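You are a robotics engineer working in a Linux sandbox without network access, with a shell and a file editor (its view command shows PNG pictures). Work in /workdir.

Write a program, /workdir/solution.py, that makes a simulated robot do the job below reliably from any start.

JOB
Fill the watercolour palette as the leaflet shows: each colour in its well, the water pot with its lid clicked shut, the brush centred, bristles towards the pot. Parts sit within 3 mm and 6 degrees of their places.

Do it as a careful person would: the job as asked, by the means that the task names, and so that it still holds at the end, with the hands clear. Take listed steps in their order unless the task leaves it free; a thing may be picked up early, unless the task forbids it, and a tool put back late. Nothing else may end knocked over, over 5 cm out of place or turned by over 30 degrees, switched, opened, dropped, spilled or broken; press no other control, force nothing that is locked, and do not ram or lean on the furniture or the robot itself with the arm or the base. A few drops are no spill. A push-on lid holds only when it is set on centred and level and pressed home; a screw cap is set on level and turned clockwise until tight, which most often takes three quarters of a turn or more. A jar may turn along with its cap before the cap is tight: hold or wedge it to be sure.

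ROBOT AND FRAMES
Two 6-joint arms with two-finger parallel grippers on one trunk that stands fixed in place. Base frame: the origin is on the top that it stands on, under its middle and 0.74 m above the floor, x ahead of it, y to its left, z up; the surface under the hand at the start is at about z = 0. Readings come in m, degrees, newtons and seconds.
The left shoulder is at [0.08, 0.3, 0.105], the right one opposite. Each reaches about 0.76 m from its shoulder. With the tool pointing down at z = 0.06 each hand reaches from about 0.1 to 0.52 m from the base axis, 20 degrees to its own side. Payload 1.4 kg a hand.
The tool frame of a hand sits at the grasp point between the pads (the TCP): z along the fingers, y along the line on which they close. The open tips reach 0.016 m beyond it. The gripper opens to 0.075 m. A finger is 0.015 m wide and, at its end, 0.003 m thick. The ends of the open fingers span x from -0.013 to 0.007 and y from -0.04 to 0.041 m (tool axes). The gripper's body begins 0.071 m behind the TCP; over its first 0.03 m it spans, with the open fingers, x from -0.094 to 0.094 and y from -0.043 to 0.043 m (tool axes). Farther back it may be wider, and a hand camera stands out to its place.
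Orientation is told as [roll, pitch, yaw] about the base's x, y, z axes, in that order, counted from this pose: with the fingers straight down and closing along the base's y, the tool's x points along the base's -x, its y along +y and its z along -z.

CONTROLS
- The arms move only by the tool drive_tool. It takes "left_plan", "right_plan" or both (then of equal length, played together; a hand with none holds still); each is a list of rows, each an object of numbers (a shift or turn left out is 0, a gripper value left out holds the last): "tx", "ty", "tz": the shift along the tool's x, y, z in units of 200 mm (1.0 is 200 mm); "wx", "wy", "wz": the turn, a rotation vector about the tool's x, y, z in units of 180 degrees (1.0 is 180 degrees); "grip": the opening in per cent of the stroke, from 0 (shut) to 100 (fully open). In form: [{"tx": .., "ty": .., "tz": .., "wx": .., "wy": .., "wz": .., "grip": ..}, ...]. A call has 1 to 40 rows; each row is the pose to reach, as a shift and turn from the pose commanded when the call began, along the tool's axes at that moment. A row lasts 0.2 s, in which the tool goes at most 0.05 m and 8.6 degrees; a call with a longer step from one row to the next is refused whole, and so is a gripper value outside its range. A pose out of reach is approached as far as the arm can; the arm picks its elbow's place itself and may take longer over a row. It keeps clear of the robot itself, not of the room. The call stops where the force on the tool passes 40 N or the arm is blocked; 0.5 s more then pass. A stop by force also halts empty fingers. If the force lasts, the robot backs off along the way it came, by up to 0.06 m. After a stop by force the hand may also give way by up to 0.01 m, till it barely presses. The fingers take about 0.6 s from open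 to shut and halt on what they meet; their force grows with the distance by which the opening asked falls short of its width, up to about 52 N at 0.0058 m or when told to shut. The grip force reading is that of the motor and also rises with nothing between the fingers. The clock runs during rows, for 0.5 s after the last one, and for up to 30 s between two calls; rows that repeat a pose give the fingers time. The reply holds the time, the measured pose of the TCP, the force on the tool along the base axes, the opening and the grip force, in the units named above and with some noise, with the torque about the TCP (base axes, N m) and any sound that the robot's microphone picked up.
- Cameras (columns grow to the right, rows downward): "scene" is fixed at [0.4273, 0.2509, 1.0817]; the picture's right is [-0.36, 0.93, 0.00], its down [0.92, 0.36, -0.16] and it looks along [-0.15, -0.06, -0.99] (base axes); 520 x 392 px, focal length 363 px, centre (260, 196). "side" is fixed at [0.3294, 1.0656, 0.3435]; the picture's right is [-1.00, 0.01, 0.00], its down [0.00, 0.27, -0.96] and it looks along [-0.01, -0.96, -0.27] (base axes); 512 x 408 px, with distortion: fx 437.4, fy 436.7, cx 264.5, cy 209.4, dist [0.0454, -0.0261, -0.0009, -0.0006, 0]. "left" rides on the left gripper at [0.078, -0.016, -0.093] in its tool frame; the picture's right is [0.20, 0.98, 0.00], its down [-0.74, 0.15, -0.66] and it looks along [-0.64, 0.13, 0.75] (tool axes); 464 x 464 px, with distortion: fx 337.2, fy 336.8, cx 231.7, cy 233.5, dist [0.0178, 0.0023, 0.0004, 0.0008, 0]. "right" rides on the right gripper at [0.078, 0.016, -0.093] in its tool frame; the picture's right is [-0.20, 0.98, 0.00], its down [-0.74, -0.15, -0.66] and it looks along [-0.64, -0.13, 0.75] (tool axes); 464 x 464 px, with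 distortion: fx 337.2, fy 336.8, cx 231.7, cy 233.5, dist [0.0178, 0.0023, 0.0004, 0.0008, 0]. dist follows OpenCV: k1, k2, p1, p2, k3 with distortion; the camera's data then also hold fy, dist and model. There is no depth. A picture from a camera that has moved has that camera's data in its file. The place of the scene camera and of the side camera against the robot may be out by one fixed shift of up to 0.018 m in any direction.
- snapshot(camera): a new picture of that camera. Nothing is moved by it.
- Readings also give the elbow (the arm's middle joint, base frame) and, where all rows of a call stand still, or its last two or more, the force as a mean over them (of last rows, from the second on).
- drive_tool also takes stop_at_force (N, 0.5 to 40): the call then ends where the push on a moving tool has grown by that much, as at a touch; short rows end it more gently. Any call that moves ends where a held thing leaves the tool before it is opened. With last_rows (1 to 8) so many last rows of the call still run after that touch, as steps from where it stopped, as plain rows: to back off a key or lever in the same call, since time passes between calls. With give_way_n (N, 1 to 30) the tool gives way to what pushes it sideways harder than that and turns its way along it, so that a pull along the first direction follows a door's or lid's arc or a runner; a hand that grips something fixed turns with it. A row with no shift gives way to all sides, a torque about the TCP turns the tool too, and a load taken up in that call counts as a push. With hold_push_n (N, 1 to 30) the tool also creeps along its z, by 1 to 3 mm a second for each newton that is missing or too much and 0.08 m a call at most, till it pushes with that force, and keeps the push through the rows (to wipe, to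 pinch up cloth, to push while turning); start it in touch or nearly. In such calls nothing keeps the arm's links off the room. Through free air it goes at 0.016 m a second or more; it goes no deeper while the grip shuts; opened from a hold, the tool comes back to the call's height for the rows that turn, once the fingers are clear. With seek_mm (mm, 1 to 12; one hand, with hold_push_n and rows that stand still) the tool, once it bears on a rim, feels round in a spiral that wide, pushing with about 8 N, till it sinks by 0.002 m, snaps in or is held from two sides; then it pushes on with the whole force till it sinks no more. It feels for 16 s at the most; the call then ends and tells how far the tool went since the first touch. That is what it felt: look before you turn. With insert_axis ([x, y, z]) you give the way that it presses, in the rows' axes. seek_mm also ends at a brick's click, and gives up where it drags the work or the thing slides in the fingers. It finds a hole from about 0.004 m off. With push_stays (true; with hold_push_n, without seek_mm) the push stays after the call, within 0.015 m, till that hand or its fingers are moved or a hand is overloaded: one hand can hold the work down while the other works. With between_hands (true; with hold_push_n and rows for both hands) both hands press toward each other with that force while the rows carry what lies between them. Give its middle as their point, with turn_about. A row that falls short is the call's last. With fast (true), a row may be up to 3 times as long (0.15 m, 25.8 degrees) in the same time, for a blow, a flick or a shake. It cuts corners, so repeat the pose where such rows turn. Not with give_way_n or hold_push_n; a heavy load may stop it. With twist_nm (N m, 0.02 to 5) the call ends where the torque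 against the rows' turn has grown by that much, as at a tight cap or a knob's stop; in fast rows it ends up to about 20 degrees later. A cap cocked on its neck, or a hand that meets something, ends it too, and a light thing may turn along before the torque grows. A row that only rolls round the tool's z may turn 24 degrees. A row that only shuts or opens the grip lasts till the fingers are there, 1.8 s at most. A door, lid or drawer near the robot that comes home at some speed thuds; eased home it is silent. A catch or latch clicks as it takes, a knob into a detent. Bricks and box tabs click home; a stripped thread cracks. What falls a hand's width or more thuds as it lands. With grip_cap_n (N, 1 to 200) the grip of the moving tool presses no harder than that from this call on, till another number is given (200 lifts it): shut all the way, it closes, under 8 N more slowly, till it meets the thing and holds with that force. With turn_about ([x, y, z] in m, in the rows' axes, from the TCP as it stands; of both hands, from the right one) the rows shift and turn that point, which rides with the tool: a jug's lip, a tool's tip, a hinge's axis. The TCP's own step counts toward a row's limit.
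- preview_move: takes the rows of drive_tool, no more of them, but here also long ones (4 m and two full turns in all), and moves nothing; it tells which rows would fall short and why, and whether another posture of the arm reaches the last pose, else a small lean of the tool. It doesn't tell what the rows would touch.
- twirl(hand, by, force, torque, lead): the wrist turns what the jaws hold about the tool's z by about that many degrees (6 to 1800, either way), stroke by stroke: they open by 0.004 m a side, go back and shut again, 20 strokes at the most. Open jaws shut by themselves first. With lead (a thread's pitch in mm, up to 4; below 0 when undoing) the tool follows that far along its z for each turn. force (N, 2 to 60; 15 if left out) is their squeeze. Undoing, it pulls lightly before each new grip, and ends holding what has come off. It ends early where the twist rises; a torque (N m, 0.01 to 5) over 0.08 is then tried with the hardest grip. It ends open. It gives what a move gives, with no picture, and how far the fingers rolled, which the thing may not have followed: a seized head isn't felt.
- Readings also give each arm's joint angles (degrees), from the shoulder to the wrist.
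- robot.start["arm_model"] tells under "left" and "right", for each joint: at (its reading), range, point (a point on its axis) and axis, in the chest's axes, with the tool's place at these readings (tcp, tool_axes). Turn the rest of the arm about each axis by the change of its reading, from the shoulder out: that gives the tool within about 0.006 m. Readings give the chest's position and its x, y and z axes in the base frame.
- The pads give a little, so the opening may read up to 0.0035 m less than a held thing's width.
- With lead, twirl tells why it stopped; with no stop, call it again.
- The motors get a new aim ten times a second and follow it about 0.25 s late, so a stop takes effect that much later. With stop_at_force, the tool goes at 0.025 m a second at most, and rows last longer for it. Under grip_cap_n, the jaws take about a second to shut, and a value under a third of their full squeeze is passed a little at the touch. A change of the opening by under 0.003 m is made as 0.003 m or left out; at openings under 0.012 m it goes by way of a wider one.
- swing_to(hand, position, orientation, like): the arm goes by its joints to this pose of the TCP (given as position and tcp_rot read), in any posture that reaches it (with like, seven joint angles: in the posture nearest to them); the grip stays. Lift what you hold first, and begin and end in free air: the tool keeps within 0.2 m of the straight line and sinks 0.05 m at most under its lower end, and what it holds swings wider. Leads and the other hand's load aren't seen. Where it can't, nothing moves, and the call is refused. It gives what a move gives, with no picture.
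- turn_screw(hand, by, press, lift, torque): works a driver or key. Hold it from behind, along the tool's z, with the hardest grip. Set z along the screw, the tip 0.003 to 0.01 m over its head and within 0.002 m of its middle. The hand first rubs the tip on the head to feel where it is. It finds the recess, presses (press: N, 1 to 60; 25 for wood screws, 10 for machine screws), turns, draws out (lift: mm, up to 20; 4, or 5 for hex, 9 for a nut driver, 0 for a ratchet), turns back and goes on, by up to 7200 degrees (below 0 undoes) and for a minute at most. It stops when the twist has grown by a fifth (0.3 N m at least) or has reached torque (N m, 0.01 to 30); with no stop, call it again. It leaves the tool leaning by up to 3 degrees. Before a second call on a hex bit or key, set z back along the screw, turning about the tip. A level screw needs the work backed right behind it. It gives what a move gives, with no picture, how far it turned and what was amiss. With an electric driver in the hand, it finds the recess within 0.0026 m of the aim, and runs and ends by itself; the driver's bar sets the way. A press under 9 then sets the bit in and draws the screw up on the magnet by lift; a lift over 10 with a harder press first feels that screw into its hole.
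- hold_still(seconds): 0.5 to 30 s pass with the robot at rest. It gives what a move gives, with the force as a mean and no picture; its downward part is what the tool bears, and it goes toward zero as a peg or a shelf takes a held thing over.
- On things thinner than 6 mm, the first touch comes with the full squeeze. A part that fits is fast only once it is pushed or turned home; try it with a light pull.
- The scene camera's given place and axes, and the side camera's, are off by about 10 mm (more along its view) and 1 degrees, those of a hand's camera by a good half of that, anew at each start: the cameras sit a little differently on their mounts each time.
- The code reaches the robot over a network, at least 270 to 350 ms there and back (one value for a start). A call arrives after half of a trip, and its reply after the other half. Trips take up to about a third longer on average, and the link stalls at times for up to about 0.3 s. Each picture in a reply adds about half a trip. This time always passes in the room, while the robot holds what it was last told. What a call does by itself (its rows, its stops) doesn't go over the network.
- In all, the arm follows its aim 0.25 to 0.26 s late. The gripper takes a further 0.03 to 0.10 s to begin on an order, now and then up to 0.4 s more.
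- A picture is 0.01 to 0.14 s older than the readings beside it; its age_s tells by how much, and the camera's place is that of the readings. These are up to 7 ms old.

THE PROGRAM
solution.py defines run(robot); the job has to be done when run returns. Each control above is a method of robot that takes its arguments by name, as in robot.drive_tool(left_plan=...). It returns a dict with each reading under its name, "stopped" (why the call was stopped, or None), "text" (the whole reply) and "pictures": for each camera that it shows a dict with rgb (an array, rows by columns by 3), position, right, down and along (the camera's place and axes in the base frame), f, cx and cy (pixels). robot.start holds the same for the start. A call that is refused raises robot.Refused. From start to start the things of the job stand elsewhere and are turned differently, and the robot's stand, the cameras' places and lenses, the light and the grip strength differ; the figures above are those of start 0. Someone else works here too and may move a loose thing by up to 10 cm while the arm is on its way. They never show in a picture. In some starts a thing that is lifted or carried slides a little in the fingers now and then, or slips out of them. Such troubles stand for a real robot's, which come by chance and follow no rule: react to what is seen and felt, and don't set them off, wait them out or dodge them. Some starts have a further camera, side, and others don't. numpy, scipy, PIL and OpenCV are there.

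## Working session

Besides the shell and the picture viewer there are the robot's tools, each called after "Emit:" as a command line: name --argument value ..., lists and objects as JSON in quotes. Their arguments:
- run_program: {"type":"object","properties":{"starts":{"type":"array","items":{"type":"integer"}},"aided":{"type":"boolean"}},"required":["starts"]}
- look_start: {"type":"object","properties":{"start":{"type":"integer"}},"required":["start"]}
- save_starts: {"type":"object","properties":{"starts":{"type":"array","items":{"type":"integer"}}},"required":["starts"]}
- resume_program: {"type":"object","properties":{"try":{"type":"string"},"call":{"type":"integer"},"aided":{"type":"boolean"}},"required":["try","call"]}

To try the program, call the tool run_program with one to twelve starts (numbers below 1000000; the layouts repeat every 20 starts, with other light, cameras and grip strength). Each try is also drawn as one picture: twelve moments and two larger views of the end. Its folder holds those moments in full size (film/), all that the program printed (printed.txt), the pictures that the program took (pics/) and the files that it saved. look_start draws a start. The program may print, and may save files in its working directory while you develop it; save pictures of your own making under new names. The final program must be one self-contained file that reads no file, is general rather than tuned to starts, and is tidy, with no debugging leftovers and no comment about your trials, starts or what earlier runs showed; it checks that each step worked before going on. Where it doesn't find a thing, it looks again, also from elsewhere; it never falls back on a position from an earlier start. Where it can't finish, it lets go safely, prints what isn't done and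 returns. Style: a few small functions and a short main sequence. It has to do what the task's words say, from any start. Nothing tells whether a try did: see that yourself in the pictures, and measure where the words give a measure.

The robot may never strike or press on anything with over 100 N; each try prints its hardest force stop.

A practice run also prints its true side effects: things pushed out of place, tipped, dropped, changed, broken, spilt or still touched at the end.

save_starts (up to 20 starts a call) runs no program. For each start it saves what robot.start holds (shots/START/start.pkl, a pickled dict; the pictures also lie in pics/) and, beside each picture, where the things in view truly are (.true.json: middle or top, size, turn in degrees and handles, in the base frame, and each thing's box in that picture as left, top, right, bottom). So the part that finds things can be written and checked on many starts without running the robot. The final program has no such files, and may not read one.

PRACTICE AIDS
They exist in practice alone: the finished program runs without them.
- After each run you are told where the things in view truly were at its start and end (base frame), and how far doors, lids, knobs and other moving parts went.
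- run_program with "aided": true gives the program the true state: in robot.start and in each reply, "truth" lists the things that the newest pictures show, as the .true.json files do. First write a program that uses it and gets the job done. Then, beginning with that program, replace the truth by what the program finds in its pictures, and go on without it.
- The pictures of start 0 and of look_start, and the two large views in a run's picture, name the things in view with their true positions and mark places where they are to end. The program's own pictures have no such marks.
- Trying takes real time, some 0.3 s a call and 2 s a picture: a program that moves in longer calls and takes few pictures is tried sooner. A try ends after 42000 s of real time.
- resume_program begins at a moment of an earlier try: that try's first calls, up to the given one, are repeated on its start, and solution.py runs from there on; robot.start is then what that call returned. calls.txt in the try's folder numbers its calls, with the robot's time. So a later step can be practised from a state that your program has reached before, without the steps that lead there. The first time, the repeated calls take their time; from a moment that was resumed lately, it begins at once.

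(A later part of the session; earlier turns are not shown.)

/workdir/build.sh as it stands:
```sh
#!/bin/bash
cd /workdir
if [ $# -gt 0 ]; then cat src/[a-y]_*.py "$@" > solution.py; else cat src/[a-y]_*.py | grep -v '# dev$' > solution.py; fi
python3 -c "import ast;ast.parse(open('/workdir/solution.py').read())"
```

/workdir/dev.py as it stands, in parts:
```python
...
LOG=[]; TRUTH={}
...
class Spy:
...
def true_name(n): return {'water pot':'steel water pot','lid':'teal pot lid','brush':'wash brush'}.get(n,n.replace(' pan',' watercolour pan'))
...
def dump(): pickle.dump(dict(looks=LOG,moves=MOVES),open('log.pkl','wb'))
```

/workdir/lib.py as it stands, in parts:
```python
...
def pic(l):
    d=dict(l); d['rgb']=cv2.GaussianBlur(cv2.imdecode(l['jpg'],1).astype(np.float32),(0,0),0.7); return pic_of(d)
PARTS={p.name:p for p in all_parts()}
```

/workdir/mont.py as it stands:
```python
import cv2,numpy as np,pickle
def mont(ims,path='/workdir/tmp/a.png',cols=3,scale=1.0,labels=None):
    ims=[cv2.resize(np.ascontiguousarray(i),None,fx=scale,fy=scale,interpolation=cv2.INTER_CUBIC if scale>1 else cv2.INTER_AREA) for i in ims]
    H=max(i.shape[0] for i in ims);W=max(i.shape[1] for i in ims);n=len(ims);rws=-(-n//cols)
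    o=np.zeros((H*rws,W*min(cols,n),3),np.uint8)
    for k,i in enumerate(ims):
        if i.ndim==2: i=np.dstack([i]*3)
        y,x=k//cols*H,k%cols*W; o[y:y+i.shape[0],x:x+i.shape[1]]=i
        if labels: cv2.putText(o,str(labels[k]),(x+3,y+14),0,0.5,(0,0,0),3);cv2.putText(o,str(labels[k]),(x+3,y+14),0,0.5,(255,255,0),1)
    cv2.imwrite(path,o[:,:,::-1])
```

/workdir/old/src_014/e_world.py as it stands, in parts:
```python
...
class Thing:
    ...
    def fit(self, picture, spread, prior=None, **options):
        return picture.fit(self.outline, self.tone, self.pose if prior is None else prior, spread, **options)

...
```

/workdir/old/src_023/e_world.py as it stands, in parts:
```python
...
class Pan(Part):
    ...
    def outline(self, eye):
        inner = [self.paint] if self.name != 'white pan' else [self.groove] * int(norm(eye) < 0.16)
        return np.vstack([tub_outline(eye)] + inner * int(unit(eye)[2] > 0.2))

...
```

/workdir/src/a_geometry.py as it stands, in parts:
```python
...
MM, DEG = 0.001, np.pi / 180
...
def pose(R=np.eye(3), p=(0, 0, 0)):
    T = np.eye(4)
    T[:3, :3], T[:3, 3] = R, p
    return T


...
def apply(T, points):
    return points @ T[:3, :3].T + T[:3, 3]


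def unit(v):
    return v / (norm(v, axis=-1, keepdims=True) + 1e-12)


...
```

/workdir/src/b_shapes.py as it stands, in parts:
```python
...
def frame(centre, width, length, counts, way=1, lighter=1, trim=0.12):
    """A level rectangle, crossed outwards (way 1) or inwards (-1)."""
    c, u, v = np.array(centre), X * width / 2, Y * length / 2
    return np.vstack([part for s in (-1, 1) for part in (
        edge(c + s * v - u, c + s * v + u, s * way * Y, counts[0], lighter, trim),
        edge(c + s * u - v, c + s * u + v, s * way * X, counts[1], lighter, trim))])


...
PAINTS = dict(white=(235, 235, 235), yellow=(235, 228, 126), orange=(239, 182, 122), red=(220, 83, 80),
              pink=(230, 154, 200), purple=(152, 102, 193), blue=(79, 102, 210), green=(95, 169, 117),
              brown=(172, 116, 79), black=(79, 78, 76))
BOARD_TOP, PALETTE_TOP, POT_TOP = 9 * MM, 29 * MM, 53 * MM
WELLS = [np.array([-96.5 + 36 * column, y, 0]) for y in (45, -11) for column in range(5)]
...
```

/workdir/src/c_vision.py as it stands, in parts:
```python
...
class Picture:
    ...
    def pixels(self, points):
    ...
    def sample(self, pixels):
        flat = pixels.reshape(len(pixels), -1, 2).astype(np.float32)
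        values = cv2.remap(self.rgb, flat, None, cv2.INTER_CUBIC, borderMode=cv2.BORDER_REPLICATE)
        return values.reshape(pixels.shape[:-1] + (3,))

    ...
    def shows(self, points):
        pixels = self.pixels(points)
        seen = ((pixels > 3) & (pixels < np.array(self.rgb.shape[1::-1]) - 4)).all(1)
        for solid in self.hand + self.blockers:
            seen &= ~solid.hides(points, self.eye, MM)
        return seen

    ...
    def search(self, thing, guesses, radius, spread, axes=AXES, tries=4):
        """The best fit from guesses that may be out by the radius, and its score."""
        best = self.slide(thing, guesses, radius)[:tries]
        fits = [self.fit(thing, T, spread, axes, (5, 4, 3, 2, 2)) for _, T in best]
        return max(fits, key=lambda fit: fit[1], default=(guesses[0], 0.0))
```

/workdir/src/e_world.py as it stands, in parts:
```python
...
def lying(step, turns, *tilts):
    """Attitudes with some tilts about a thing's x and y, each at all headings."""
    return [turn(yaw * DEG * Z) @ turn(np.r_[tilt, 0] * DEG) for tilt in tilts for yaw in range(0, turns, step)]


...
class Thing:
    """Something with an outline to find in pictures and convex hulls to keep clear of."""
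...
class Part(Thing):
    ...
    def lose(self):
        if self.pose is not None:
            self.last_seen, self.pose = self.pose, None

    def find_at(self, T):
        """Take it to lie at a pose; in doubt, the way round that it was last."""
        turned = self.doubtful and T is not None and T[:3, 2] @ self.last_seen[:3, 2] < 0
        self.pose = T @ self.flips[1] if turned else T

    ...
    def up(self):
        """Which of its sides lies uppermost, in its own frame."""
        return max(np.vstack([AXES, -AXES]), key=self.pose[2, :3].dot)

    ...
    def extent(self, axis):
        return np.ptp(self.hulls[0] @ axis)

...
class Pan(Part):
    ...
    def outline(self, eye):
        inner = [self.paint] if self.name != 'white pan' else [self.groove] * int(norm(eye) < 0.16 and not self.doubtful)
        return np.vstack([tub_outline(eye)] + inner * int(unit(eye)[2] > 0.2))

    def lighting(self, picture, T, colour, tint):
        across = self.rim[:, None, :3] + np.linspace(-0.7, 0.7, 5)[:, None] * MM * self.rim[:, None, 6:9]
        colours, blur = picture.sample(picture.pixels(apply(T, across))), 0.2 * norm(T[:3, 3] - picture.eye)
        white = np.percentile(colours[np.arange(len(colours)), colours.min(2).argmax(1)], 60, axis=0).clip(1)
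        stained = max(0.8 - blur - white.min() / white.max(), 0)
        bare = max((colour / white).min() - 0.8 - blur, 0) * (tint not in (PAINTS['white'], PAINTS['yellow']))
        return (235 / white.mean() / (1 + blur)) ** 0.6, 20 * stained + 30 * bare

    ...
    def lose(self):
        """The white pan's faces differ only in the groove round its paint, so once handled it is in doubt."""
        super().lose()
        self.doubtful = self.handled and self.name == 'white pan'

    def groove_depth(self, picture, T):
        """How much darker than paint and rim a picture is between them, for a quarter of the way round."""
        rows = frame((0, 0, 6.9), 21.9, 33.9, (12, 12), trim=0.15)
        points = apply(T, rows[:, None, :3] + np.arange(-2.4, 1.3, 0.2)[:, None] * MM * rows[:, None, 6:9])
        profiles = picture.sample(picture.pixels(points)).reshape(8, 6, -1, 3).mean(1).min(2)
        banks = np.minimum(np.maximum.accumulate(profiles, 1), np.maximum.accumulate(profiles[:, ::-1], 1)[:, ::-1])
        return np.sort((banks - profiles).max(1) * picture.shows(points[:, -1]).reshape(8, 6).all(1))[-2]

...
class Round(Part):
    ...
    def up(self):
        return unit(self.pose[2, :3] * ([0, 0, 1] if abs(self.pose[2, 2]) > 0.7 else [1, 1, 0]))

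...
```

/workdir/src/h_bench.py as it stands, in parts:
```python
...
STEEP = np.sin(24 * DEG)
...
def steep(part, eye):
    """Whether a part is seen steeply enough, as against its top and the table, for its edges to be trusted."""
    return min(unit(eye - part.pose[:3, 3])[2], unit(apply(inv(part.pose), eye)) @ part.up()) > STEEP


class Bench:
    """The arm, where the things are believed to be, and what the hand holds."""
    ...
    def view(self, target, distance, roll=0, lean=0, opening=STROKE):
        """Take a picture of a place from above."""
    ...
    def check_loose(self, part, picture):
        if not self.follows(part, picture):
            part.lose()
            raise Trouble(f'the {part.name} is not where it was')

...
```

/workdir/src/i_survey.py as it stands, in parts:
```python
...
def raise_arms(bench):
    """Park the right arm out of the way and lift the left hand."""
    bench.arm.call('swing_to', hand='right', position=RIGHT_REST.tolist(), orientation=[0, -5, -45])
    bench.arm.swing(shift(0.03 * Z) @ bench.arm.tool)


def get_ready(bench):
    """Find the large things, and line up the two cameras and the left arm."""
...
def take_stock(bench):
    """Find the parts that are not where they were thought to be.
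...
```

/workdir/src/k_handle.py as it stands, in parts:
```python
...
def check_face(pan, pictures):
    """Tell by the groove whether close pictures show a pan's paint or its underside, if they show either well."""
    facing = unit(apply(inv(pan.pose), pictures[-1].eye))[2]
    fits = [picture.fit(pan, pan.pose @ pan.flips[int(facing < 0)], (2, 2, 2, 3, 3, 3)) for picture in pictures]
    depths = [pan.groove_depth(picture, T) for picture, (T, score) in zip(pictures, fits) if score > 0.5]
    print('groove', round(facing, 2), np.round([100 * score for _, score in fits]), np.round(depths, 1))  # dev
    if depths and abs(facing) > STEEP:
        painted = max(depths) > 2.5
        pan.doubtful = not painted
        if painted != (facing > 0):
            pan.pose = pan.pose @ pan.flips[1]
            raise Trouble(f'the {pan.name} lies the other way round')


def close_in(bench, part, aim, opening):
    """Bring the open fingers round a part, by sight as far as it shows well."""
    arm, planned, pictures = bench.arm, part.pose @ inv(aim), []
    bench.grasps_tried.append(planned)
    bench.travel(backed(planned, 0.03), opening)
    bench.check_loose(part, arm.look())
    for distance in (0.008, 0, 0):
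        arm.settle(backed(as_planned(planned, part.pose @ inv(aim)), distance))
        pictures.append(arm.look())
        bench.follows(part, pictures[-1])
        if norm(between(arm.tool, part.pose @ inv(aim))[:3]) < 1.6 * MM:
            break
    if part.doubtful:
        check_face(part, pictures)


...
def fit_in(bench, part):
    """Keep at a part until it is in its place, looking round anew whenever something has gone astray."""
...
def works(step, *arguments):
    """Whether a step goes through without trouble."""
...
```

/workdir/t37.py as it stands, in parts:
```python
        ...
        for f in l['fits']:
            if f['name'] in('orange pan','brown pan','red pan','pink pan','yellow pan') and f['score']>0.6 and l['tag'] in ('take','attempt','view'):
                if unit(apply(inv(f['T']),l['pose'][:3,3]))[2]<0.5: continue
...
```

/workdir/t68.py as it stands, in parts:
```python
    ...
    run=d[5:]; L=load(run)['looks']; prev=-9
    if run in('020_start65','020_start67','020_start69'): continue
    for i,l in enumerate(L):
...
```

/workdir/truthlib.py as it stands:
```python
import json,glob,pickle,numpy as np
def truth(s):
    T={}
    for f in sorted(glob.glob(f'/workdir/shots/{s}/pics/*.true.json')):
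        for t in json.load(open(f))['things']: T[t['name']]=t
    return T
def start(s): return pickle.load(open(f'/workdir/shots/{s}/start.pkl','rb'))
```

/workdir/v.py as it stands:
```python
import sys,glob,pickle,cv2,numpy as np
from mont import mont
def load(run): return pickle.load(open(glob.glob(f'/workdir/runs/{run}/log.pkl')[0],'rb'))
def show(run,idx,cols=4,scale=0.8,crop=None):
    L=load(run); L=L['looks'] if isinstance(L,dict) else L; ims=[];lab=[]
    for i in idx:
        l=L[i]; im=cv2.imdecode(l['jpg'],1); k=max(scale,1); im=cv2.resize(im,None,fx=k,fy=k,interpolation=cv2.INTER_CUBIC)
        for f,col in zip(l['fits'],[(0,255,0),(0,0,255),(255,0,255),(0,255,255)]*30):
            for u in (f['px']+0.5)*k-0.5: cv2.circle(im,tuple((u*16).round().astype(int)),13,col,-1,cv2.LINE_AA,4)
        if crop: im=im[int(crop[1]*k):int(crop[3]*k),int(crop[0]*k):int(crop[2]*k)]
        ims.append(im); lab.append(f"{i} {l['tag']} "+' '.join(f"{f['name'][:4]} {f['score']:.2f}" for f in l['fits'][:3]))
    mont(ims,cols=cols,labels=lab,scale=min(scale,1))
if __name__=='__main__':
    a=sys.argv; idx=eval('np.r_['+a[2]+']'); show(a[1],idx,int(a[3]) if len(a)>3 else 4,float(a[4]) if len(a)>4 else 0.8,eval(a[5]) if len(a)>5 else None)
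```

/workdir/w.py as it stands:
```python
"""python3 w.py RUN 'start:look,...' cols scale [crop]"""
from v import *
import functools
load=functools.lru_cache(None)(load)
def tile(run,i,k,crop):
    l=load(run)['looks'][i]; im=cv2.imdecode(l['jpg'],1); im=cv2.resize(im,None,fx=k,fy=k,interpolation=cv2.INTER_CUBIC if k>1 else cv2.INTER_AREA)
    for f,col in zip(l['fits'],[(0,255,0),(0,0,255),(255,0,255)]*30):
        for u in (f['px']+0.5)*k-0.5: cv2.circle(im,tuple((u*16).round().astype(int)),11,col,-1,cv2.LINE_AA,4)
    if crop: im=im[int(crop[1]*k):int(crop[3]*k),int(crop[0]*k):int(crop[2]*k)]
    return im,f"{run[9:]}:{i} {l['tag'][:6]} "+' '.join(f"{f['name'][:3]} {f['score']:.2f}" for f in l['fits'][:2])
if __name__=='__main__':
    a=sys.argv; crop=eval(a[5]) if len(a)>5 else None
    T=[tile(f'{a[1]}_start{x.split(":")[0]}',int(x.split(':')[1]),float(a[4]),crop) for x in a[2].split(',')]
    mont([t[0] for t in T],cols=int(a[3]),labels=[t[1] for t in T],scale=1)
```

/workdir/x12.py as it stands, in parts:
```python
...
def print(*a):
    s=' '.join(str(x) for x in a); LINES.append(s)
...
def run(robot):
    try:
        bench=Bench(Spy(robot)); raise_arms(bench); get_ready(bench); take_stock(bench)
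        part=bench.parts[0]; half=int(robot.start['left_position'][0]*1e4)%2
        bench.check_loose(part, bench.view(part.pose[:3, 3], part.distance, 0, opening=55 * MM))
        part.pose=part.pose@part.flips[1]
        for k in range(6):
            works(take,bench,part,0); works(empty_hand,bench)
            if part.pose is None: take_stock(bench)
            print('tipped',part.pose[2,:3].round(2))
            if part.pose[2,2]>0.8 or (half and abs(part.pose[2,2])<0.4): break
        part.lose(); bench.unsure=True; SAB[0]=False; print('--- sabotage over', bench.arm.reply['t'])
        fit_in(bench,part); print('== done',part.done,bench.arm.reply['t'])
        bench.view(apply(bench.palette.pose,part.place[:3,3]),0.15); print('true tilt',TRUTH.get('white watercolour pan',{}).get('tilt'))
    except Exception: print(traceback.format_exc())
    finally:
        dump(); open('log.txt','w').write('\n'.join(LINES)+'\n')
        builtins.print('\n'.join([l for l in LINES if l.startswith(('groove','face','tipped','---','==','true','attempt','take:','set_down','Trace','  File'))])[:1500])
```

```bash
cd /workdir && grep -E "white pan|tipped" runs/026_start61/log.txt | grep -v stock | head -24 | cut -c1-120; python3 - <<'E'
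from v import *
L=load('026_start61')['looks']
idx=[i for i,l in enumerate(L) if any(f['name']=='white pan' for f in l['fits'])][:9]
print(','.join(f'61:{i}' for i in idx)); open('tmp/idx','w').write(','.join(f'61:{i}' for i in idx)+',97:47')
E
python3 w.py 026 $(cat tmp/idx) 5 1.3 '(130,60,340,270)'
```

```text
   #28 sees white pan 0.78 [-0.4 -1.5 -0.3 -0.7  0.9  0.1]  
   #29 sees white pan 0.75 [-0.2 -0.2  0.3  0.3  0.1  0. ]  
take white pan 72.2 (3, 45, (0, 0), 0, 20)
   #30 sees white pan 0.74 [-0.3  0.7 -0.4  0.5  0.8  0.1]  
   #31 sees white pan 0.69 [-0.3  0.6 -0.8 -2.3  5.2 -0.7]  
   #32 sees white pan 0.58 [-0.3  0.7 -0.5 -2.6  6.4 -0.8]  
tipped [ 0.8  0.1 -0.7]
   #33 sees white pan 0.68 [ 0.1 -0.8  1.4  2.5  4.   1.4]  
take white pan 66.3 (3, 0, (0, 20), 0, 20)
   #34 sees white pan 0.60 [  0.4   0.9   0.7   5.1 -34.    6.9]  
tipped [ 0.3 -0.1 -0.9]
   #35 sees white pan 0.75 [-0.4 -0.7 -1.4 -5.2 15.9 -5.9]  
take white pan 76.3 (3, 45, (0, 0), 0, 20)
   #36 sees white pan 0.73 [-0.4 -0.5  0.8  1.2 -0.  -0. ]  
   #37 sees white pan 0.71 [ 0.2  0.3 -0.7 -1.5  3.5 -0.5]  
   #38 sees white pan 0.65 [-0.4 -0.1 -0.3 -1.8  6.2 -0.6]  
tipped [ 0.7  0.1 -0.7]
   #39 sees white pan 0.73 [ 0.1  0.2  1.   2.2 -3.2  1.2]  
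take white pan 80.2 (3, 55, (0, 0), 0, 20)
   #40 sees white pan 0.74 [-0.5 -0.8  1.8  2.3 -7.9  0.5]  
   #41 sees white pan 0.71 [-0.2  0.5  1.6  1.7 -9.2  1.1]  
tipped [ 0.4 -0.1 -0.9]
   #42 sees white pan 0.75 [ 0.2 -0.1 -3.4 -2.7  9.8 -1. ]  
take white pan 81.5 (3, 5, (0, 0), 0, 20)
61:28,61:29,61:30,61:31,61:32,61:33,61:34,61:35,61:36
```

View /workdir/tmp/a.png

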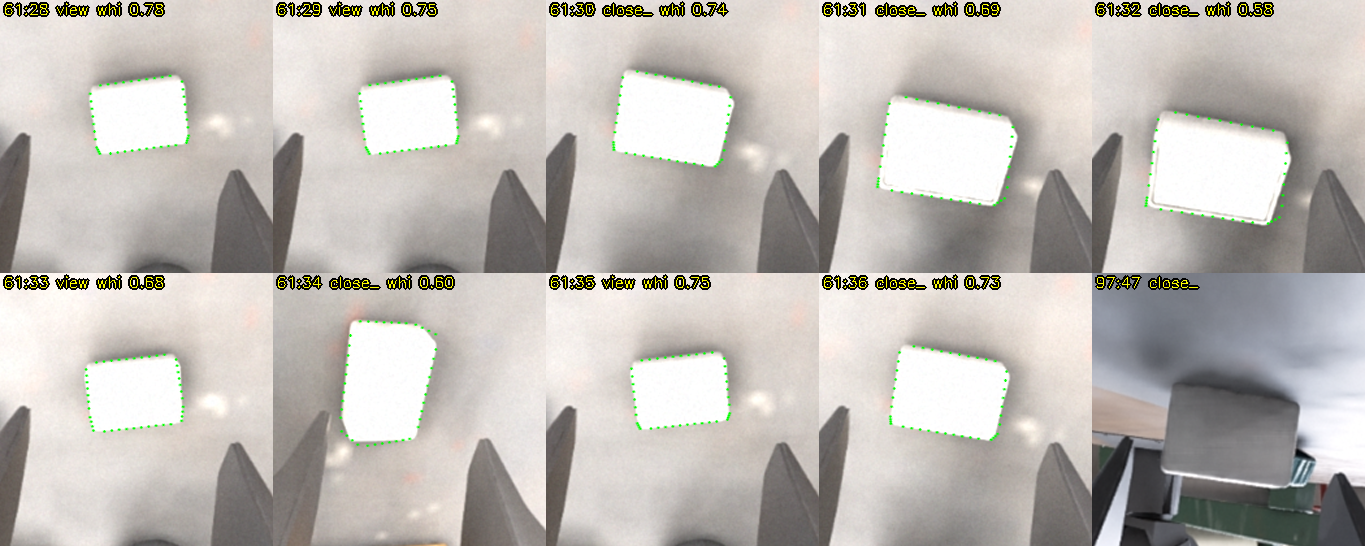

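```bash
cd /workdir && python3 - <<'E'
def sub(f,a,b):
    s=open(f).read(); assert s.count(a)==1,(f,a,s.count(a)); open(f,'w').write(s.replace(a,b))
sub('src/e_world.py','int(norm(eye) < 0.16 and not self.doubtful)','int(norm(eye) < 0.16)')
f='src/k_handle.py'
sub(f,'if score > 0.5]','if score > 0.43]')
sub(f,'max(depths) > 2.5','max(depths) > 3')
sub(f,'    if part.doubtful:\n        check_face','    if part.doubtful and steep(part, pictures[-1].eye):\n        check_face')
s=open('x12.py').read()
s=s.replace("        bench.check_loose(part, bench.view(part.pose[:3, 3], part.distance, 0, opening=55 * MM))\n","        if not works(bench.check_loose,part, bench.view(part.pose[:3, 3], part.distance, 0, opening=55 * MM)): take_stock(bench)\n")
open('x12.py','w').write(s)
E
sed -n '/^def check_face/,/^def take/p' src/k_handle.py
cat > t69.py <<'E'
"""the verdict of check_face on every logged close-in of the white pan"""
from lib import *
W=PARTS['white pan']; R=[]
for d in sorted(glob.glob('runs/02[01256]_start*')):
    run=d[5:]; L=load(run)['looks']; prev=-9; groups=[]
    if run in('020_start65','020_start67','020_start69'): continue
    for i,l in enumerate(L):
        for f in l['fits']:
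            if f['name']=='white pan' and l['tag']=='close_in':
                if i>prev+1: groups.append([])
                else: groups[-1].append((i,f))
                prev=i
    for g in filter(None,groups):
        ps=[pic(L[i]) for i,f in g]; W.pose=g[-1][1]['T']; facing=unit(apply(inv(W.pose),ps[-1].eye))[2]
        if abs(facing)<STEEP: continue
        fits=[p.fit(W,W.pose@W.flips[int(facing<0)],(2,2,2,3,3,3)) for p in ps]
        dep=[W.groove_depth(p,T) for p,(T,s) in zip(ps,fits) if s>0.43]
        R.append((max(dep,default=-1),run[1:].replace('_start',':'),g[-1][0],facing))
print(' '.join(f'{r}#{i}={d:.1f}'+('(b)' if f<0 else '') for d,r,i,f in sorted(R)))
E
python3 t69.py; ./build.sh dev.py x12.py
```

```text
def check_face(pan, pictures):
    """Tell by the groove whether close pictures show a pan's paint or its underside, if they show either well."""
    facing = unit(apply(inv(pan.pose), pictures[-1].eye))[2]
    fits = [picture.fit(pan, pan.pose @ pan.flips[int(facing < 0)], (2, 2, 2, 3, 3, 3)) for picture in pictures]
    depths = [pan.groove_depth(picture, T) for picture, (T, score) in zip(pictures, fits) if score > 0.43]
    print('groove', round(facing, 2), np.round([100 * score for _, score in fits]), np.round(depths, 1))  # dev
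    if depths and abs(facing) > STEEP:
        painted = max(depths) > 3
        pan.doubtful = not painted
        if painted != (facing > 0):
            pan.pose = pan.pose @ pan.flips[1]
            raise Trouble(f'the {pan.name} lies the other way round')


def close_in(bench, part, aim, opening):
    """Bring the open fingers round a part, by sight as far as it shows well."""
    arm, planned, pictures = bench.arm, part.pose @ inv(aim), []
    bench.grasps_tried.append(planned)
    bench.travel(backed(planned, 0.03), opening)
    bench.check_loose(part, arm.look())
    for distance in (0.008, 0, 0):
        arm.settle(backed(as_planned(planned, part.pose @ inv(aim)), distance))
        pictures.append(arm.look())
        bench.follows(part, pictures[-1])
        if norm(between(arm.tool, part.pose @ inv(aim))[:3]) < 1.6 * MM:
            break
    if part.doubtful and steep(part, pictures[-1].eye):
        check_face(part, pictures)


def take(bench, part, roll):
25:61#31=-1.0(b) 26:61#46=-1.0(b) 25:103#119=0.0 25:103#37=0.0 26:103#38=0.1 26:86#37=0.1 26:97#59=0.1 25:103#56=0.2 25:86#38=0.2 25:103#107=0.2 25:68#33=0.2 25:86#92=0.2 26:69#35=0.3 26:97#71=0.3(b) 25:103#112=0.3(b) 25:86#74=0.6 25:61#45=0.7 25:61#48=0.8(b) 26:61#38=1.3(b) 26:61#41=1.8(b) 26:61#32=3.1(b) 25:103#95=7.3 21:61#48=8.9 26:69#52=10.0 21:68#20=12.7 21:72#19=12.7 20:63#31=13.3 20:71#39=13.4 22:86#22=14.1 26:86#74=14.4 20:71#25=14.7 21:67#22=15.6 21:69#20=15.6 22:97#27=15.7 21:66#26=17.0 25:61#56=20.7 22:87#24=20.7 21:68#35=20.8 22:97#35=21.6 22:85#31=23.4 21:76#22=23.8 22:82#24=23.9 22:91#32=24.1 22:91#19=24.2 22:85#37=25.1 20:77#21=25.5 22:89#28=25.6 20:62#31=25.8 21:64#20=27.4 20:79#29=27.8 20:73#23=28.0 20:74#32=28.7 26:97#77=29.1 22:99#23=30.2 21:64#31=30.7 21:74#22=32.8 22:93#24=34.4 25:61#63=34.6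 21:61#42=37.7 26:61#65=39.6 25:61#38=40.0(b) 21:78#136=40.9 21:78#27=43.5 22:94#24=45.2 21:61#31=46.2 21:70#21=46.3 20:60#32=47.5 22:80#30=50.9 22:83#76=55.6 22:83#25=58.1 21:75#30=62.6
```

```bash
cd /workdir && cat > t70.py <<'E'
from lib import *
def depth(picture,T):
    rows = frame((0, 0, 6.9), 21.9, 33.9, (12, 12), trim=0.15)
    points = apply(T, rows[:, None, :3] + np.arange(-2.4, 1.3, 0.2)[:, None] * MM * rows[:, None, 6:9])
    profiles=picture.sample(picture.pixels(points)).reshape(8, 6, -1,3).mean(1)
    banks = np.minimum(np.maximum.accumulate(profiles, 1), np.maximum.accumulate(profiles[:, ::-1], 1)[:, ::-1])
    return np.sort((banks - profiles).max((1,2)) * picture.shows(points[:, -1]).reshape(8, 6).all(1))[-2]
for name in ('white pan','yellow pan'):
  W=PARTS[name]; R=[]
  for d in sorted(glob.glob('runs/02[01256]_start*')):
    run=d[5:]; L=load(run)['looks']; prev=-9; groups=[]
    if run in('020_start65','020_start67','020_start69'): continue
    for i,l in enumerate(L):
        for f in l['fits']:
            if f['name']==name and l['tag']=='close_in':
                if i>prev+1: groups.append([])
                else: groups[-1].append((i,f))
                prev=i
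    for g in filter(None,groups):
        ps=[pic(L[i]) for i,f in g]; W.pose=g[-1][1]['T']; facing=unit(apply(inv(W.pose),ps[-1].eye))[2]
        if abs(facing)<STEEP: continue
        fits=[p.fit(W,W.pose@W.flips[int(facing<0)],(2,2,2,3,3,3)) for p in ps]
        dep=[depth(p,T) for p,(T,s) in zip(ps,fits) if s>0.43]
        R.append((max(dep,default=-1),run[1:].replace('_start',':'),g[-1][0],facing))
  print(name,len(R),' '.join(f'{r}#{i}={d:.1f}'+('(b)' if f<0 else '') for d,r,i,f in sorted(R)[:28 if name[0]=='w' else 12]))
E
python3 t70.py
```

```text
white pan 71 25:61#31=-1.0(b) 26:61#46=-1.0(b) 25:103#119=0.0 25:103#37=0.0 26:103#38=0.1 26:97#59=0.1 25:103#56=0.3 26:86#37=0.3 25:86#92=0.3 25:103#112=0.3(b) 25:86#38=0.3 25:103#107=0.3 25:68#33=0.3 26:97#71=0.4(b) 26:69#35=0.4 25:61#48=0.8(b) 25:86#74=0.8 25:61#45=1.1 26:61#38=1.3(b) 26:61#41=1.8(b) 26:61#32=3.1(b) 25:103#95=7.3 21:61#48=8.9 26:69#52=10.0 21:68#20=12.7 21:72#19=12.7 20:63#31=13.3 20:71#39=13.4
yellow pan 35 21:76#35=18.3 21:69#30=19.6 21:68#43=20.3 22:89#39=25.0 21:72#29=28.3 21:61#57=28.8 20:71#53=31.1 22:82#35=33.2 20:77#31=33.8 21:64#38=34.1 21:67#32=34.9 22:97#43=36.2
```

```bash
cd /workdir && python3 - <<'E'
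def sub(f,a,b):
    s=open(f).read(); assert s.count(a)==1,(f,a,s.count(a)); open(f,'w').write(s.replace(a,b))
f='src/e_world.py'
sub(f,'''.reshape(8, 6, -1, 3).mean(1).min(2)''','''.reshape(8, 6, -1, 3).mean(1)''')
sub(f,'(banks - profiles).max(1) *','(banks - profiles).max((1, 2)) *')
sub(f,'''"""The white pan's faces differ only in the groove round its paint, so once handled it is in doubt."""''','''"""Only the groove round its paint tells a pale pan's faces apart, so once handled it is in doubt."""''')
sub(f,"self.handled and self.name == 'white pan'","self.handled and self.tint in PALE")
sub(f,"(tint not in (PAINTS['white'], PAINTS['yellow']))","(tint not in PALE)")
sub(f,"self.last_seen[:3, 2] < 0","self.last_seen[:3, 2] < -0.5")
sub('src/b_shapes.py',"BOARD_TOP, PALETTE_TOP","PALE = PAINTS['white'], PAINTS['yellow']  # in glare they look like a pan's bare underside\nBOARD_TOP, PALETTE_TOP")
f='src/k_handle.py'
sub(f,'''    if depths and abs(facing) > STEEP:
        painted = max(depths) > 3
''','''    painted, resting = max(depths, default=0) > 3, pan.pose[2, :3] @ pan.up() > np.cos(10 * DEG)
    if depths and abs(facing) > STEEP and (painted or resting):
''')
E
cat > x12.py <<'E'
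# practice only: turn a pale pan over on purpose, then let the program right it and put it in
import builtins, traceback
LINES=[]; SAB=[True]
def print(*a):
    s=' '.join(str(x) for x in a); LINES.append(s)
_check_face=check_face
def check_face(pan,pictures):
    if not SAB[0]:
        print('face check: up',pan.pose[2,:3].round(1),'true tilt',TRUTH.get(true_name(pan.name),{}).get('tilt'),'look',len(LOG)-1)
        _check_face(pan,pictures)
def run(robot):
    try:
        bench=Bench(Spy(robot)); raise_arms(bench); get_ready(bench); take_stock(bench)
        seed=int(robot.start['left_position'][1]*1e4); part=bench.parts[WHICH]; half=seed%3==0
        if not works(bench.check_loose,part, bench.view(part.pose[:3, 3], part.distance, 0, opening=55 * MM)): take_stock(bench)
        F=part.flips[1]; part.pose=part.pose@F; m=part.mismatch
        part.outline=tub_outline; part.mismatch=lambda picture,T: min(m(picture,T),m(picture,T@F))
        for k in range(6):
            works(take,bench,part,0); works(empty_hand,bench)
            if part.pose is None: take_stock(bench)
            print('tipped',part.name,part.pose[2,:3].round(2))
            if part.pose[2,2]>0.8 or (half and abs(part.pose[2,2])<0.4): break
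        del part.outline, part.mismatch
        part.lose(); bench.unsure=True; SAB[0]=False; print('--- sabotage over', bench.arm.reply['t'])
        fit_in(bench,part); print('== done',part.done,bench.arm.reply['t'])
        bench.view(apply(bench.palette.pose,part.place[:3,3]),0.15); print('true tilt',TRUTH.get(true_name(part.name),{}).get('tilt'))
    except Exception: print(traceback.format_exc())
    finally:
        dump(); open('log.txt','w').write('\n'.join(LINES)+'\n')
        builtins.print('\n'.join([l for l in LINES if l.startswith(('groove','face','tipped','---','==','true','attempt','take:','set_down','Trace','  File'))])[:1500])
WHICH=1
E
./build.sh dev.py x12.py
```

```text
(no output)
```

Emit:
run_program --starts '[83,92,75]' --aided true

```text
start 83: the program ran to its end; ended at 413 s after 138 calls; force stops 0; side effects: none; picture: runs/027_start83/film.png
truly, at the start (base frame, m): beech palette middle [0.375, 0.163, 0.028], turned -135.0 degrees; white watercolour pan middle [0.242, 0.041, 0.016], turned -78.0 degrees; yellow watercolour pan middle [0.568, 0.299, 0.016], turned -132.0 degrees; orange watercolour pan middle [0.223, -0.157, 0.011], turned -90.0 degrees; red watercolour pan middle [0.625, 0.39, 0.012], turned 103.0 degrees; pink watercolour pan middle [0.487, 0.354, 0.016], turned -173.0 degrees; purple watercolour pan middle [0.11, 0.049, 0.016], turned -86.0 degrees; blue watercolour pan middle [0.556, 0.454, 0.012], turned -155.0 degrees; green watercolour pan middle [0.117, 0.164, 0.007], turned -53.0 degrees; brown watercolour pan middle [0.617, 0.313, 0.016], turned -105.0 degrees; black watercolour pan middle [0.501, 0.129, 0.016], turned 96.0 degrees; steel water pot middle [0.286, -0.018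, 0.027], turned -135.0 degrees; wash brush middle [0.288, 0.247, 0.022], turned -135.0 degrees; teal pot lid middle [0.152, -0.083, 0.012], turned 153.0 degrees; watercolour palette leaflet middle [0.548, -0.01, 0.133], turned -135.0 degrees
truly, at the end (base frame, m): beech palette middle [0.375, 0.163, 0.028], turned -135.0 degrees; white watercolour pan middle [0.449, 0.174, 0.03], turned -136.0 degrees; yellow watercolour pan middle [0.568, 0.299, 0.016], turned -132.0 degrees; orange watercolour pan middle [0.304, -0.2, 0.007], turned -96.0 degrees; red watercolour pan middle [0.625, 0.39, 0.012], turned 103.0 degrees; pink watercolour pan middle [0.487, 0.354, 0.016], turned -173.0 degrees; purple watercolour pan middle [0.11, 0.049, 0.016], turned -86.0 degrees; blue watercolour pan middle [0.556, 0.454, 0.012], turned -155.0 degrees; green watercolour pan middle [0.117, 0.164, 0.007], turned -53.0 degrees; brown watercolour pan middle [0.617, 0.313, 0.016], turned -105.0 degrees; black watercolour pan middle [0.501, 0.129, 0.016], turned 96.0 degrees; steel water pot middle [0.286, -0.018, 0.027], turned -135.0 degrees; wash brush middle [0.288, 0.247, 0.022], turned -135.0 degrees; teal pot lid middle [0.152, -0.083, 0.012], turned 153.0 degrees; watercolour board middle [0.361, 0.177, 0.009], turned -135.0 degrees; watercolour palette leaflet middle [0.548, -0.01, 0.133], turned -135.0 degrees
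tipped yellow pan [-0.  0.  1.]
--- sabotage over 265.8
face check: up [0. 0. 1.] true tilt 0 look 49
groove 0.8 [66. 70.] [39.  50.2]
== done True 408.8
true tilt 0

start 92: the program ran to its end; ended at 2041 s after 826 calls; force stops 0; side effects: none; picture: runs/027_start92/film.png
truly, at the start (base frame, m): beech palette middle [0.375, 0.163, 0.028], turned -135.0 degrees; white watercolour pan middle [0.134, -0.07, 0.012], turned 65.0 degrees; yellow watercolour pan middle [0.54, 0.312, 0.016], turned -73.0 degrees; orange watercolour pan middle [0.166, -0.011, 0.016], turned -135.0 degrees; red watercolour pan middle [0.66, 0.289, 0.016], turned 108.0 degrees; pink watercolour pan middle [0.531, 0.516, 0.007], turned 160.0 degrees; purple watercolour pan middle [0.155, 0.135, 0.016], turned -91.0 degrees; blue watercolour pan middle [0.343, 0.417, 0.007], turned -178.0 degrees; green watercolour pan middle [0.113, 0.091, 0.016], turned -65.0 degrees; brown watercolour pan middle [0.552, 0.368, 0.016], turned -135.0 degrees; black watercolour pan middle [0.507, 0.254, 0.016], turned -30.0 degrees; steel water pot middle [0.327, -0.04, 0.027], turned -131.0 degrees; wash brush middle [0.288, 0.247, 0.022], turned -135.0 degrees; teal pot lid middle [0.225, -0.117, 0.015], turned 163.0 degrees; watercolour board middle [0.361, 0.177, 0.009], turned -135.0 degrees; watercolour palette leaflet middle [0.552, -0.019, 0.133], turned -133.0 degrees
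truly, at the end (base frame, m): beech palette middle [0.375, 0.163, 0.028], turned -135.0 degrees; white watercolour pan middle [0.252, -0.045, 0.016], turned 60.0 degrees; yellow watercolour pan middle [0.474, 0.401, 0.016], turned 51.0 degrees; orange watercolour pan middle [0.166, -0.011, 0.016], turned -135.0 degrees; red watercolour pan middle [0.66, 0.289, 0.016], turned 108.0 degrees; pink watercolour pan middle [0.531, 0.516, 0.007], turned 160.0 degrees; purple watercolour pan middle [0.155, 0.135, 0.016], turned -91.0 degrees; blue watercolour pan middle [0.343, 0.417, 0.007], turned -178.0 degrees; green watercolour pan middle [0.113, 0.09, 0.016], turned -65.0 degrees; brown watercolour pan middle [0.552, 0.368, 0.016], turned -135.0 degrees; black watercolour pan middle [0.507, 0.254, 0.016], turned -30.0 degrees; steel water pot middle [0.327, -0.04, 0.027], turned -131.0 degrees; wash brush middle [0.288, 0.247, 0.022], turned -135.0 degrees; teal pot lid middle [0.229, -0.119, 0.015], turned 165.0 degrees; watercolour board middle [0.361, 0.177, 0.009], turned -135.0 degrees; watercolour palette leaflet middle [0.552, -0.019, 0.133], turned -133.0 degrees
tipped yellow pan [-0.1  1.  -0. ]
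take: the yellow pan is not where it was
tipped yellow pan [ 1.   0.1 -0. ]
tipped yellow pan [-0.  0.  1.]
--- sabotage over 431.0
attempt: the yellow pan is not where it was
attempt: things lie otherwise than they seemed
attempt: the yellow pan is not where it was
face check: up [-1.  -0.  -0.3] true tilt 180 look 101
groove -0.69 [25. 37. 39.] []
attempt: things lie otherwise than they seemed
face check: up [-1.   0.1  0. ] true tilt 180 look 152
groove -0.13 [71. 71. 70.] [0.2 0.5 1. ]
attempt: the yellow pan is not where it was
attempt: things lie otherwise than they seemed
attempt: things lie otherwise than they seemed
face check: up [-1.  0.  0.] true tilt 180 look 247
groove 0.73 [48. 45.] [1.1 8.4]
== done False 2036.0
true tilt 180

start 75: the program ran to its end; ended at 1271 s after 484 calls; force stops 0; side effects: none; picture: runs/027_start75/film.png
truly, at the start (base frame, m): beech palette middle [0.383, 0.179, 0.028], turned -125.0 degrees; white watercolour pan middle [0.245, 0.072, 0.016], turned 37.0 degrees; yellow watercolour pan middle [0.64, 0.308, 0.016], turned -20.0 degrees; orange watercolour pan middle [0.169, -0.025, 0.016], turned -43.0 degrees; red watercolour pan middle [0.605, 0.404, 0.011], turned 45.0 degrees; pink watercolour pan middle [0.481, 0.385, 0.016], turned -168.0 degrees; purple watercolour pan middle [0.123, 0.166, 0.007], turned 40.0 degrees; blue watercolour pan middle [0.556, 0.464, 0.007], turned -121.0 degrees; green watercolour pan middle [0.109, 0.073, 0.016], turned -135.0 degrees; brown watercolour pan middle [0.55, 0.326, 0.016], turned -9.0 degrees; black watercolour pan middle [0.552, 0.254, 0.016], turned -135.0 degrees; steel water pot middle [0.286, -0.068, 0.027], turned -17.0 degrees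; wash brush middle [0.289, 0.249, 0.022], turned -135.0 degrees; teal pot lid middle [0.238, -0.145, 0.011], turned -157.0 degrees; watercolour palette leaflet middle [0.55, -0.015, 0.133], turned -135.0 degrees
truly, at the end (base frame, m): beech palette middle [0.383, 0.179, 0.028], turned -125.0 degrees; white watercolour pan middle [0.245, 0.072, 0.016], turned 37.0 degrees; yellow watercolour pan middle [0.208, 0.027, 0.016], turned 57.0 degrees; orange watercolour pan middle [0.169, -0.025, 0.016], turned -43.0 degrees; red watercolour pan middle [0.605, 0.404, 0.011], turned 45.0 degrees; pink watercolour pan middle [0.481, 0.385, 0.016], turned -168.0 degrees; purple watercolour pan middle [0.123, 0.166, 0.007], turned 40.0 degrees; blue watercolour pan middle [0.556, 0.464, 0.007], turned -121.0 degrees; green watercolour pan middle [0.109, 0.073, 0.016], turned -135.0 degrees; brown watercolour pan middle [0.55, 0.326, 0.016], turned -9.0 degrees; black watercolour pan middle [0.552, 0.254, 0.016], turned -135.0 degrees; steel water pot middle [0.286, -0.068, 0.027], turned -17.0 degrees; wash brush middle [0.289, 0.249, 0.022], turned -135.0 degrees; teal pot lid middle [0.238, -0.145, 0.011], turned -157.0 degrees; watercolour board middle [0.361, 0.178, 0.009], turned -135.0 degrees; watercolour palette leaflet middle [0.55, -0.015, 0.133], turned -135.0 degrees
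tipped yellow pan [ 1. -0. -0.]
tipped yellow pan [-0.1 -0.   1. ]
--- sabotage over 457.2
face check: up [0. 0. 1.] true tilt 180 look 74
groove 0.82 [54. 50.] [0. 0.]
attempt: the yellow pan lies the other way round
attempt: things lie otherwise than they seemed
attempt: things lie otherwise than they seemed
attempt: things lie otherwise than they seemed
attempt: things lie otherwise than they seemed
attempt: things lie otherwise than they seemed
attempt: things lie otherwise than they seemed
attempt: things lie otherwise than they seemed
attempt: things lie otherwise than they seemed
attempt: the yellow pan is not where it was
face check: up [ 1.  -0.1 -0.1] true tilt 90 look 155
groove -0.09 [87. 87. 87.] [1.5 0.8 0. ]
== done False 1265.8
true tilt 0
```

```bash
cd /workdir && diff <(cat old/src_023/*.py) <(cat src/*.py) | grep -c '^[<>]'; for s in 92 75; do echo == $s; sed -n '/sabotage over/,$p' runs/027_start$s/log.txt | grep -E "sees|^take|^stock|attempt" | sed -E "s/stock.*('yellow pan': [0-9.]+).*/stock \1/; s/yellow pan//" | cut -c1-80 | head -34; done
```

```text
56
== 92
stock '': 8.9
   #66 sees  0.66 [ 2.1 -0.5 -0.6  0.3  5.  -0.6]  
take  55.9 (1, 0, (0, 0), 0, 20)
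   #67 sees  0.36 [-0.7  1.2  1.9 -0.  -2.1 -2.1]  
attempt: the  is not where it was
stock '': 8.8
   #80 sees  0.60 [  3.7   0.9  -3.8   0.6   8.9 -25.3]  
take  56.7 (0, 5, (0, 0), 3, 9)
   #81 sees  0.47 [ 0.9 -0.5 -0.3  5.1 -3.1  0.3]  
   #82 sees  0.32 [ 1.3 -1.   0.  -2.3 -1.9 -3. ]  
   #83 sees  0.57 [-2.9 -3.2  2.7  4.2 -7.  10.1]  
attempt: things lie otherwise than they seemed
   #84 sees  0.36 [-4.3 -1.3 -0.2 -5.6 19.5  0.9]  
attempt: the  is not where it was
stock '': 8.4
   #97 sees  0.69 [ 1.1 -0.1  1.2  0.4  0.4 -0.8]  
take  57.1 (0, -5, (0, 0), 0, 20)
   #98 sees  0.60 [-1.  -0.4 -1.2  2.5  2.1 -3.8]  
   #99 sees  0.48 [-1.4  0.3 -2.5 -6.  -1.3  8.7]  
   #100 sees  0.59 [ 2.4 -0.5  1.6  1.3  7.5 -2.5]  
   #101 sees  0.62 [-0.8 -1.1 -0.7  4.1  5.8 -3.5]  
stock '': 9.1
   #138 sees  0.49 [ 0.8  1.1  0.8 -0.4 -0.2 -0.8]  
take  48.6 (1, -55, (10, 0), 0, 20)
stock '': 7.9
   #145 sees  0.52 [-0.9 -1.7  0.3 -2.1 -3.1 12.1]  
take  49.2 (0, 5, (0, 0), 0, 20)
   #146 sees  0.60 [-0.8  0.5 -0.9 -0.9 -5.1 -2. ]  
   #147 sees  0.59 [-1.2  0.9 -0.2 -1.5 -3.7 -1. ]  
attempt: things lie otherwise than they seemed
   #148 sees  0.67 [ 3.   0.2  0.7  3.3 11.  -9.5]  
take  44.9 (0, 25, (-10, 0), 0, 20)
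   #149 sees  0.69 [ 1.2  0.  -0.8 -0.5  4.   3.7]  
   #150 sees  0.71 [ 1.4 -0.5 -0.3  0.1 -0.4  1.6]  
== 75
stock '': 8.2
   #71 sees  0.51 [ 0.3  1.1  0.4 -0.6  0.2  0.1]  
take  1.0 (0, 0, (0, 0), 0, 20)
   #72 sees  0.50 [ 0.  -1.1  0.1  0.7  0.5  0.5]  
   #73 sees  0.54 [-0.2  1.   0.8  2.2 -1.   0.5]  
   #74 sees  0.50 [ 0.5  1.3  0.2  2.3 -1.9  0.5]  
attempt: the  lies the other way round
   #75 sees  0.87 [-0.5 -0.1  0.3 -1.5 -0.   0.8]  
take  73.7 (1, -35, (0, 0), 0, 20)
   #76 sees  0.88 [ 3.1 -1.2  1.6  0.6 -0.7 -0.2]  
stock '': 8.7
   #91 sees  0.56 [10.1 -2.2 -1.5 24.4 -6.7 19.7]  
take  17.2 (0, 70, (0, 0), 0, 20)
   #92 sees  0.48 [ 5.9  3.   2.2 28.2 13.8  4.1]  
attempt: things lie otherwise than they seemed
   #93 sees  0.69 [-6.2 -1.1 -2.  -9.8 -4.8 -2.9]  
take  43.3 (0, 15, (0, 0), 0, 20)
   #94 sees  0.57 [ 0.3  0.4 -2.  -9.8  2.4  2.7]  
attempt: things lie otherwise than they seemed
   #95 sees  0.49 [ -3.2  -0.    0.7 -21.3  14.1  -4.3]  
take  23.9 (0, 65, (-10, 0), 0, 20)
   #96 sees  0.81 [ -6.4  -0.1   1.7  27.9  -8.1 -19.3]  
attempt: things lie otherwise than they seemed
   #97 sees  0.57 [ 9.4  0.7 -1.8 26.5 -6.3 22. ]  
take  21.3 (0, 70, (0, 0), 0, 20)
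   #98 sees  0.49 [ 7.9  1.3  0.3 28.8 12.1  8.1]  
attempt: things lie otherwise than they seemed
   #99 sees  0.78 [ 2.8 -1.  -2.7 -4.  -2.3 10.1]  
take  43.2 (0, 25, (0, 0), 0, 20)
   #100 sees  0.75 [-1.6 -3.2  2.2 -4.   0.5 10.2]  
attempt: things lie otherwise than they seemed
   #101 sees  0.61 [-0.   1.5  0.8 21.1  1.3 -4.6]  
take  42.9 (0, 35, (0, 0), 0, 20)
   #102 sees  0.74 [ 0.8 -1.9 -1.5  0.3 -1.3 11.1]  
```

```bash
cd /workdir && cat > t71.py <<'E'
"""per-rest silhouette scores in the views before a grasp"""
from lib import *
tub=Thing('tub'); tub.outline=tub_outline
P=PARTS['white pan']; ok=n=okb=0
for d in sorted(glob.glob('runs/02[567]_start*')):
    run=d[5:]; L=load(run)['looks']; out=[]
    for i,l in enumerate(L):
        for f in l['fits']:
            if f['name'].endswith('pan') and l['tag']=='view':
                ts=[t for k,t in l['truth'].items() if 'watercolour pan' in k and norm(np.array(t['centre'])-f['before'][:3,3])<0.02]
                if not ts: continue
                z=ts[0]['centre'][2]; rest={16:0,21:1,27:2}.get(round(z*1000))
                if rest is None: continue
                p=pic(l); foot=np.r_[f['before'][:2,3],BOARD_TOP]; sc=[]
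                for tilt in ((0,0),(0,90),(90,0)):
                    guesses=[pose(R,foot+Z*P.extent(R[2])/2) for R in lying(15,180,tilt)]
                    sc.append(p.search(tub,guesses,0.015,(10,10,1,1,1,10),tries=3)[1])
                cur=p.fit(tub,f['T'],(1,1,1,1,1,1))[1]
                bel=np.argmax(abs(f['T'][2,[2,0,1]])); good=bel==rest and abs(f['T'][2,[2,0,1]]).max()>np.cos(12*DEG)
                n+=1; ok+=np.argmax(sc)==rest; okb+=good
                if np.argmax(sc)!=rest or not good: out.append(f'#{i} r{rest} '+'/'.join(f'{100*s:.0f}' for s in sc)+f' cur{100*cur:.0f}'+('ok' if good else '')+('' if np.argmax(sc)==rest else ' BAD'))
    if out: print(run[1:].replace('_start',':'),' | '.join(out))
print(n,'rests right',ok,'belief right',okb)
E
python3 t71.py
```

```text
25:103 #102 r0 57/61/42 cur56 BAD | #115 r0 54/55/40 cur56ok BAD
25:61 #28 r0 56/64/36 cur71ok BAD
25:86 #45 r1 39/78/39 cur56 | #47 r1 27/73/45 cur71 | #49 r1 38/83/34 cur54 | #51 r1 42/79/44 cur58 | #53 r1 44/72/64 cur73
26:61 #28 r0 65/62/35 cur79 | #29 r0 62/63/35 cur75 BAD | #33 r0 60/64/36 cur69 BAD | #35 r0 57/64/30 cur76 BAD | #39 r0 58/62/35 cur74 BAD | #42 r0 62/64/33 cur76 BAD
26:86 #45 r1 39/78/43 cur57 | #47 r1 43/78/67 cur77
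27:75 #91 r1 42/43/34 cur59 | #93 r1 44/84/59 cur53 | #95 r1 30/88/46 cur46 | #97 r1 37/41/34 cur56 | #99 r1 44/83/60 cur79 | #101 r1 31/83/43 cur62 | #103 r1 37/43/33 cur62 | #106 r1 42/81/47 cur72 | #108 r1 31/85/46 cur66
27:83 #28 r0 76/45/36 cur70 | #29 r0 78/38/42 cur55
27:92 #32 r1 45/76/66 cur75 | #66 r0 78/63/62 cur67 | #80 r0 73/39/44 cur60 | #84 r0 82/40/38 cur28 | #97 r0 80/63/63 cur69 | #145 r0 79/41/47 cur52 | #148 r0 81/54/61 cur68 | #187 r0 80/43/48 cur46 | #233 r0 83/41/35 cur61 | #235 r0 80/48/48 cur72
109 rests right 101 belief right 74
```

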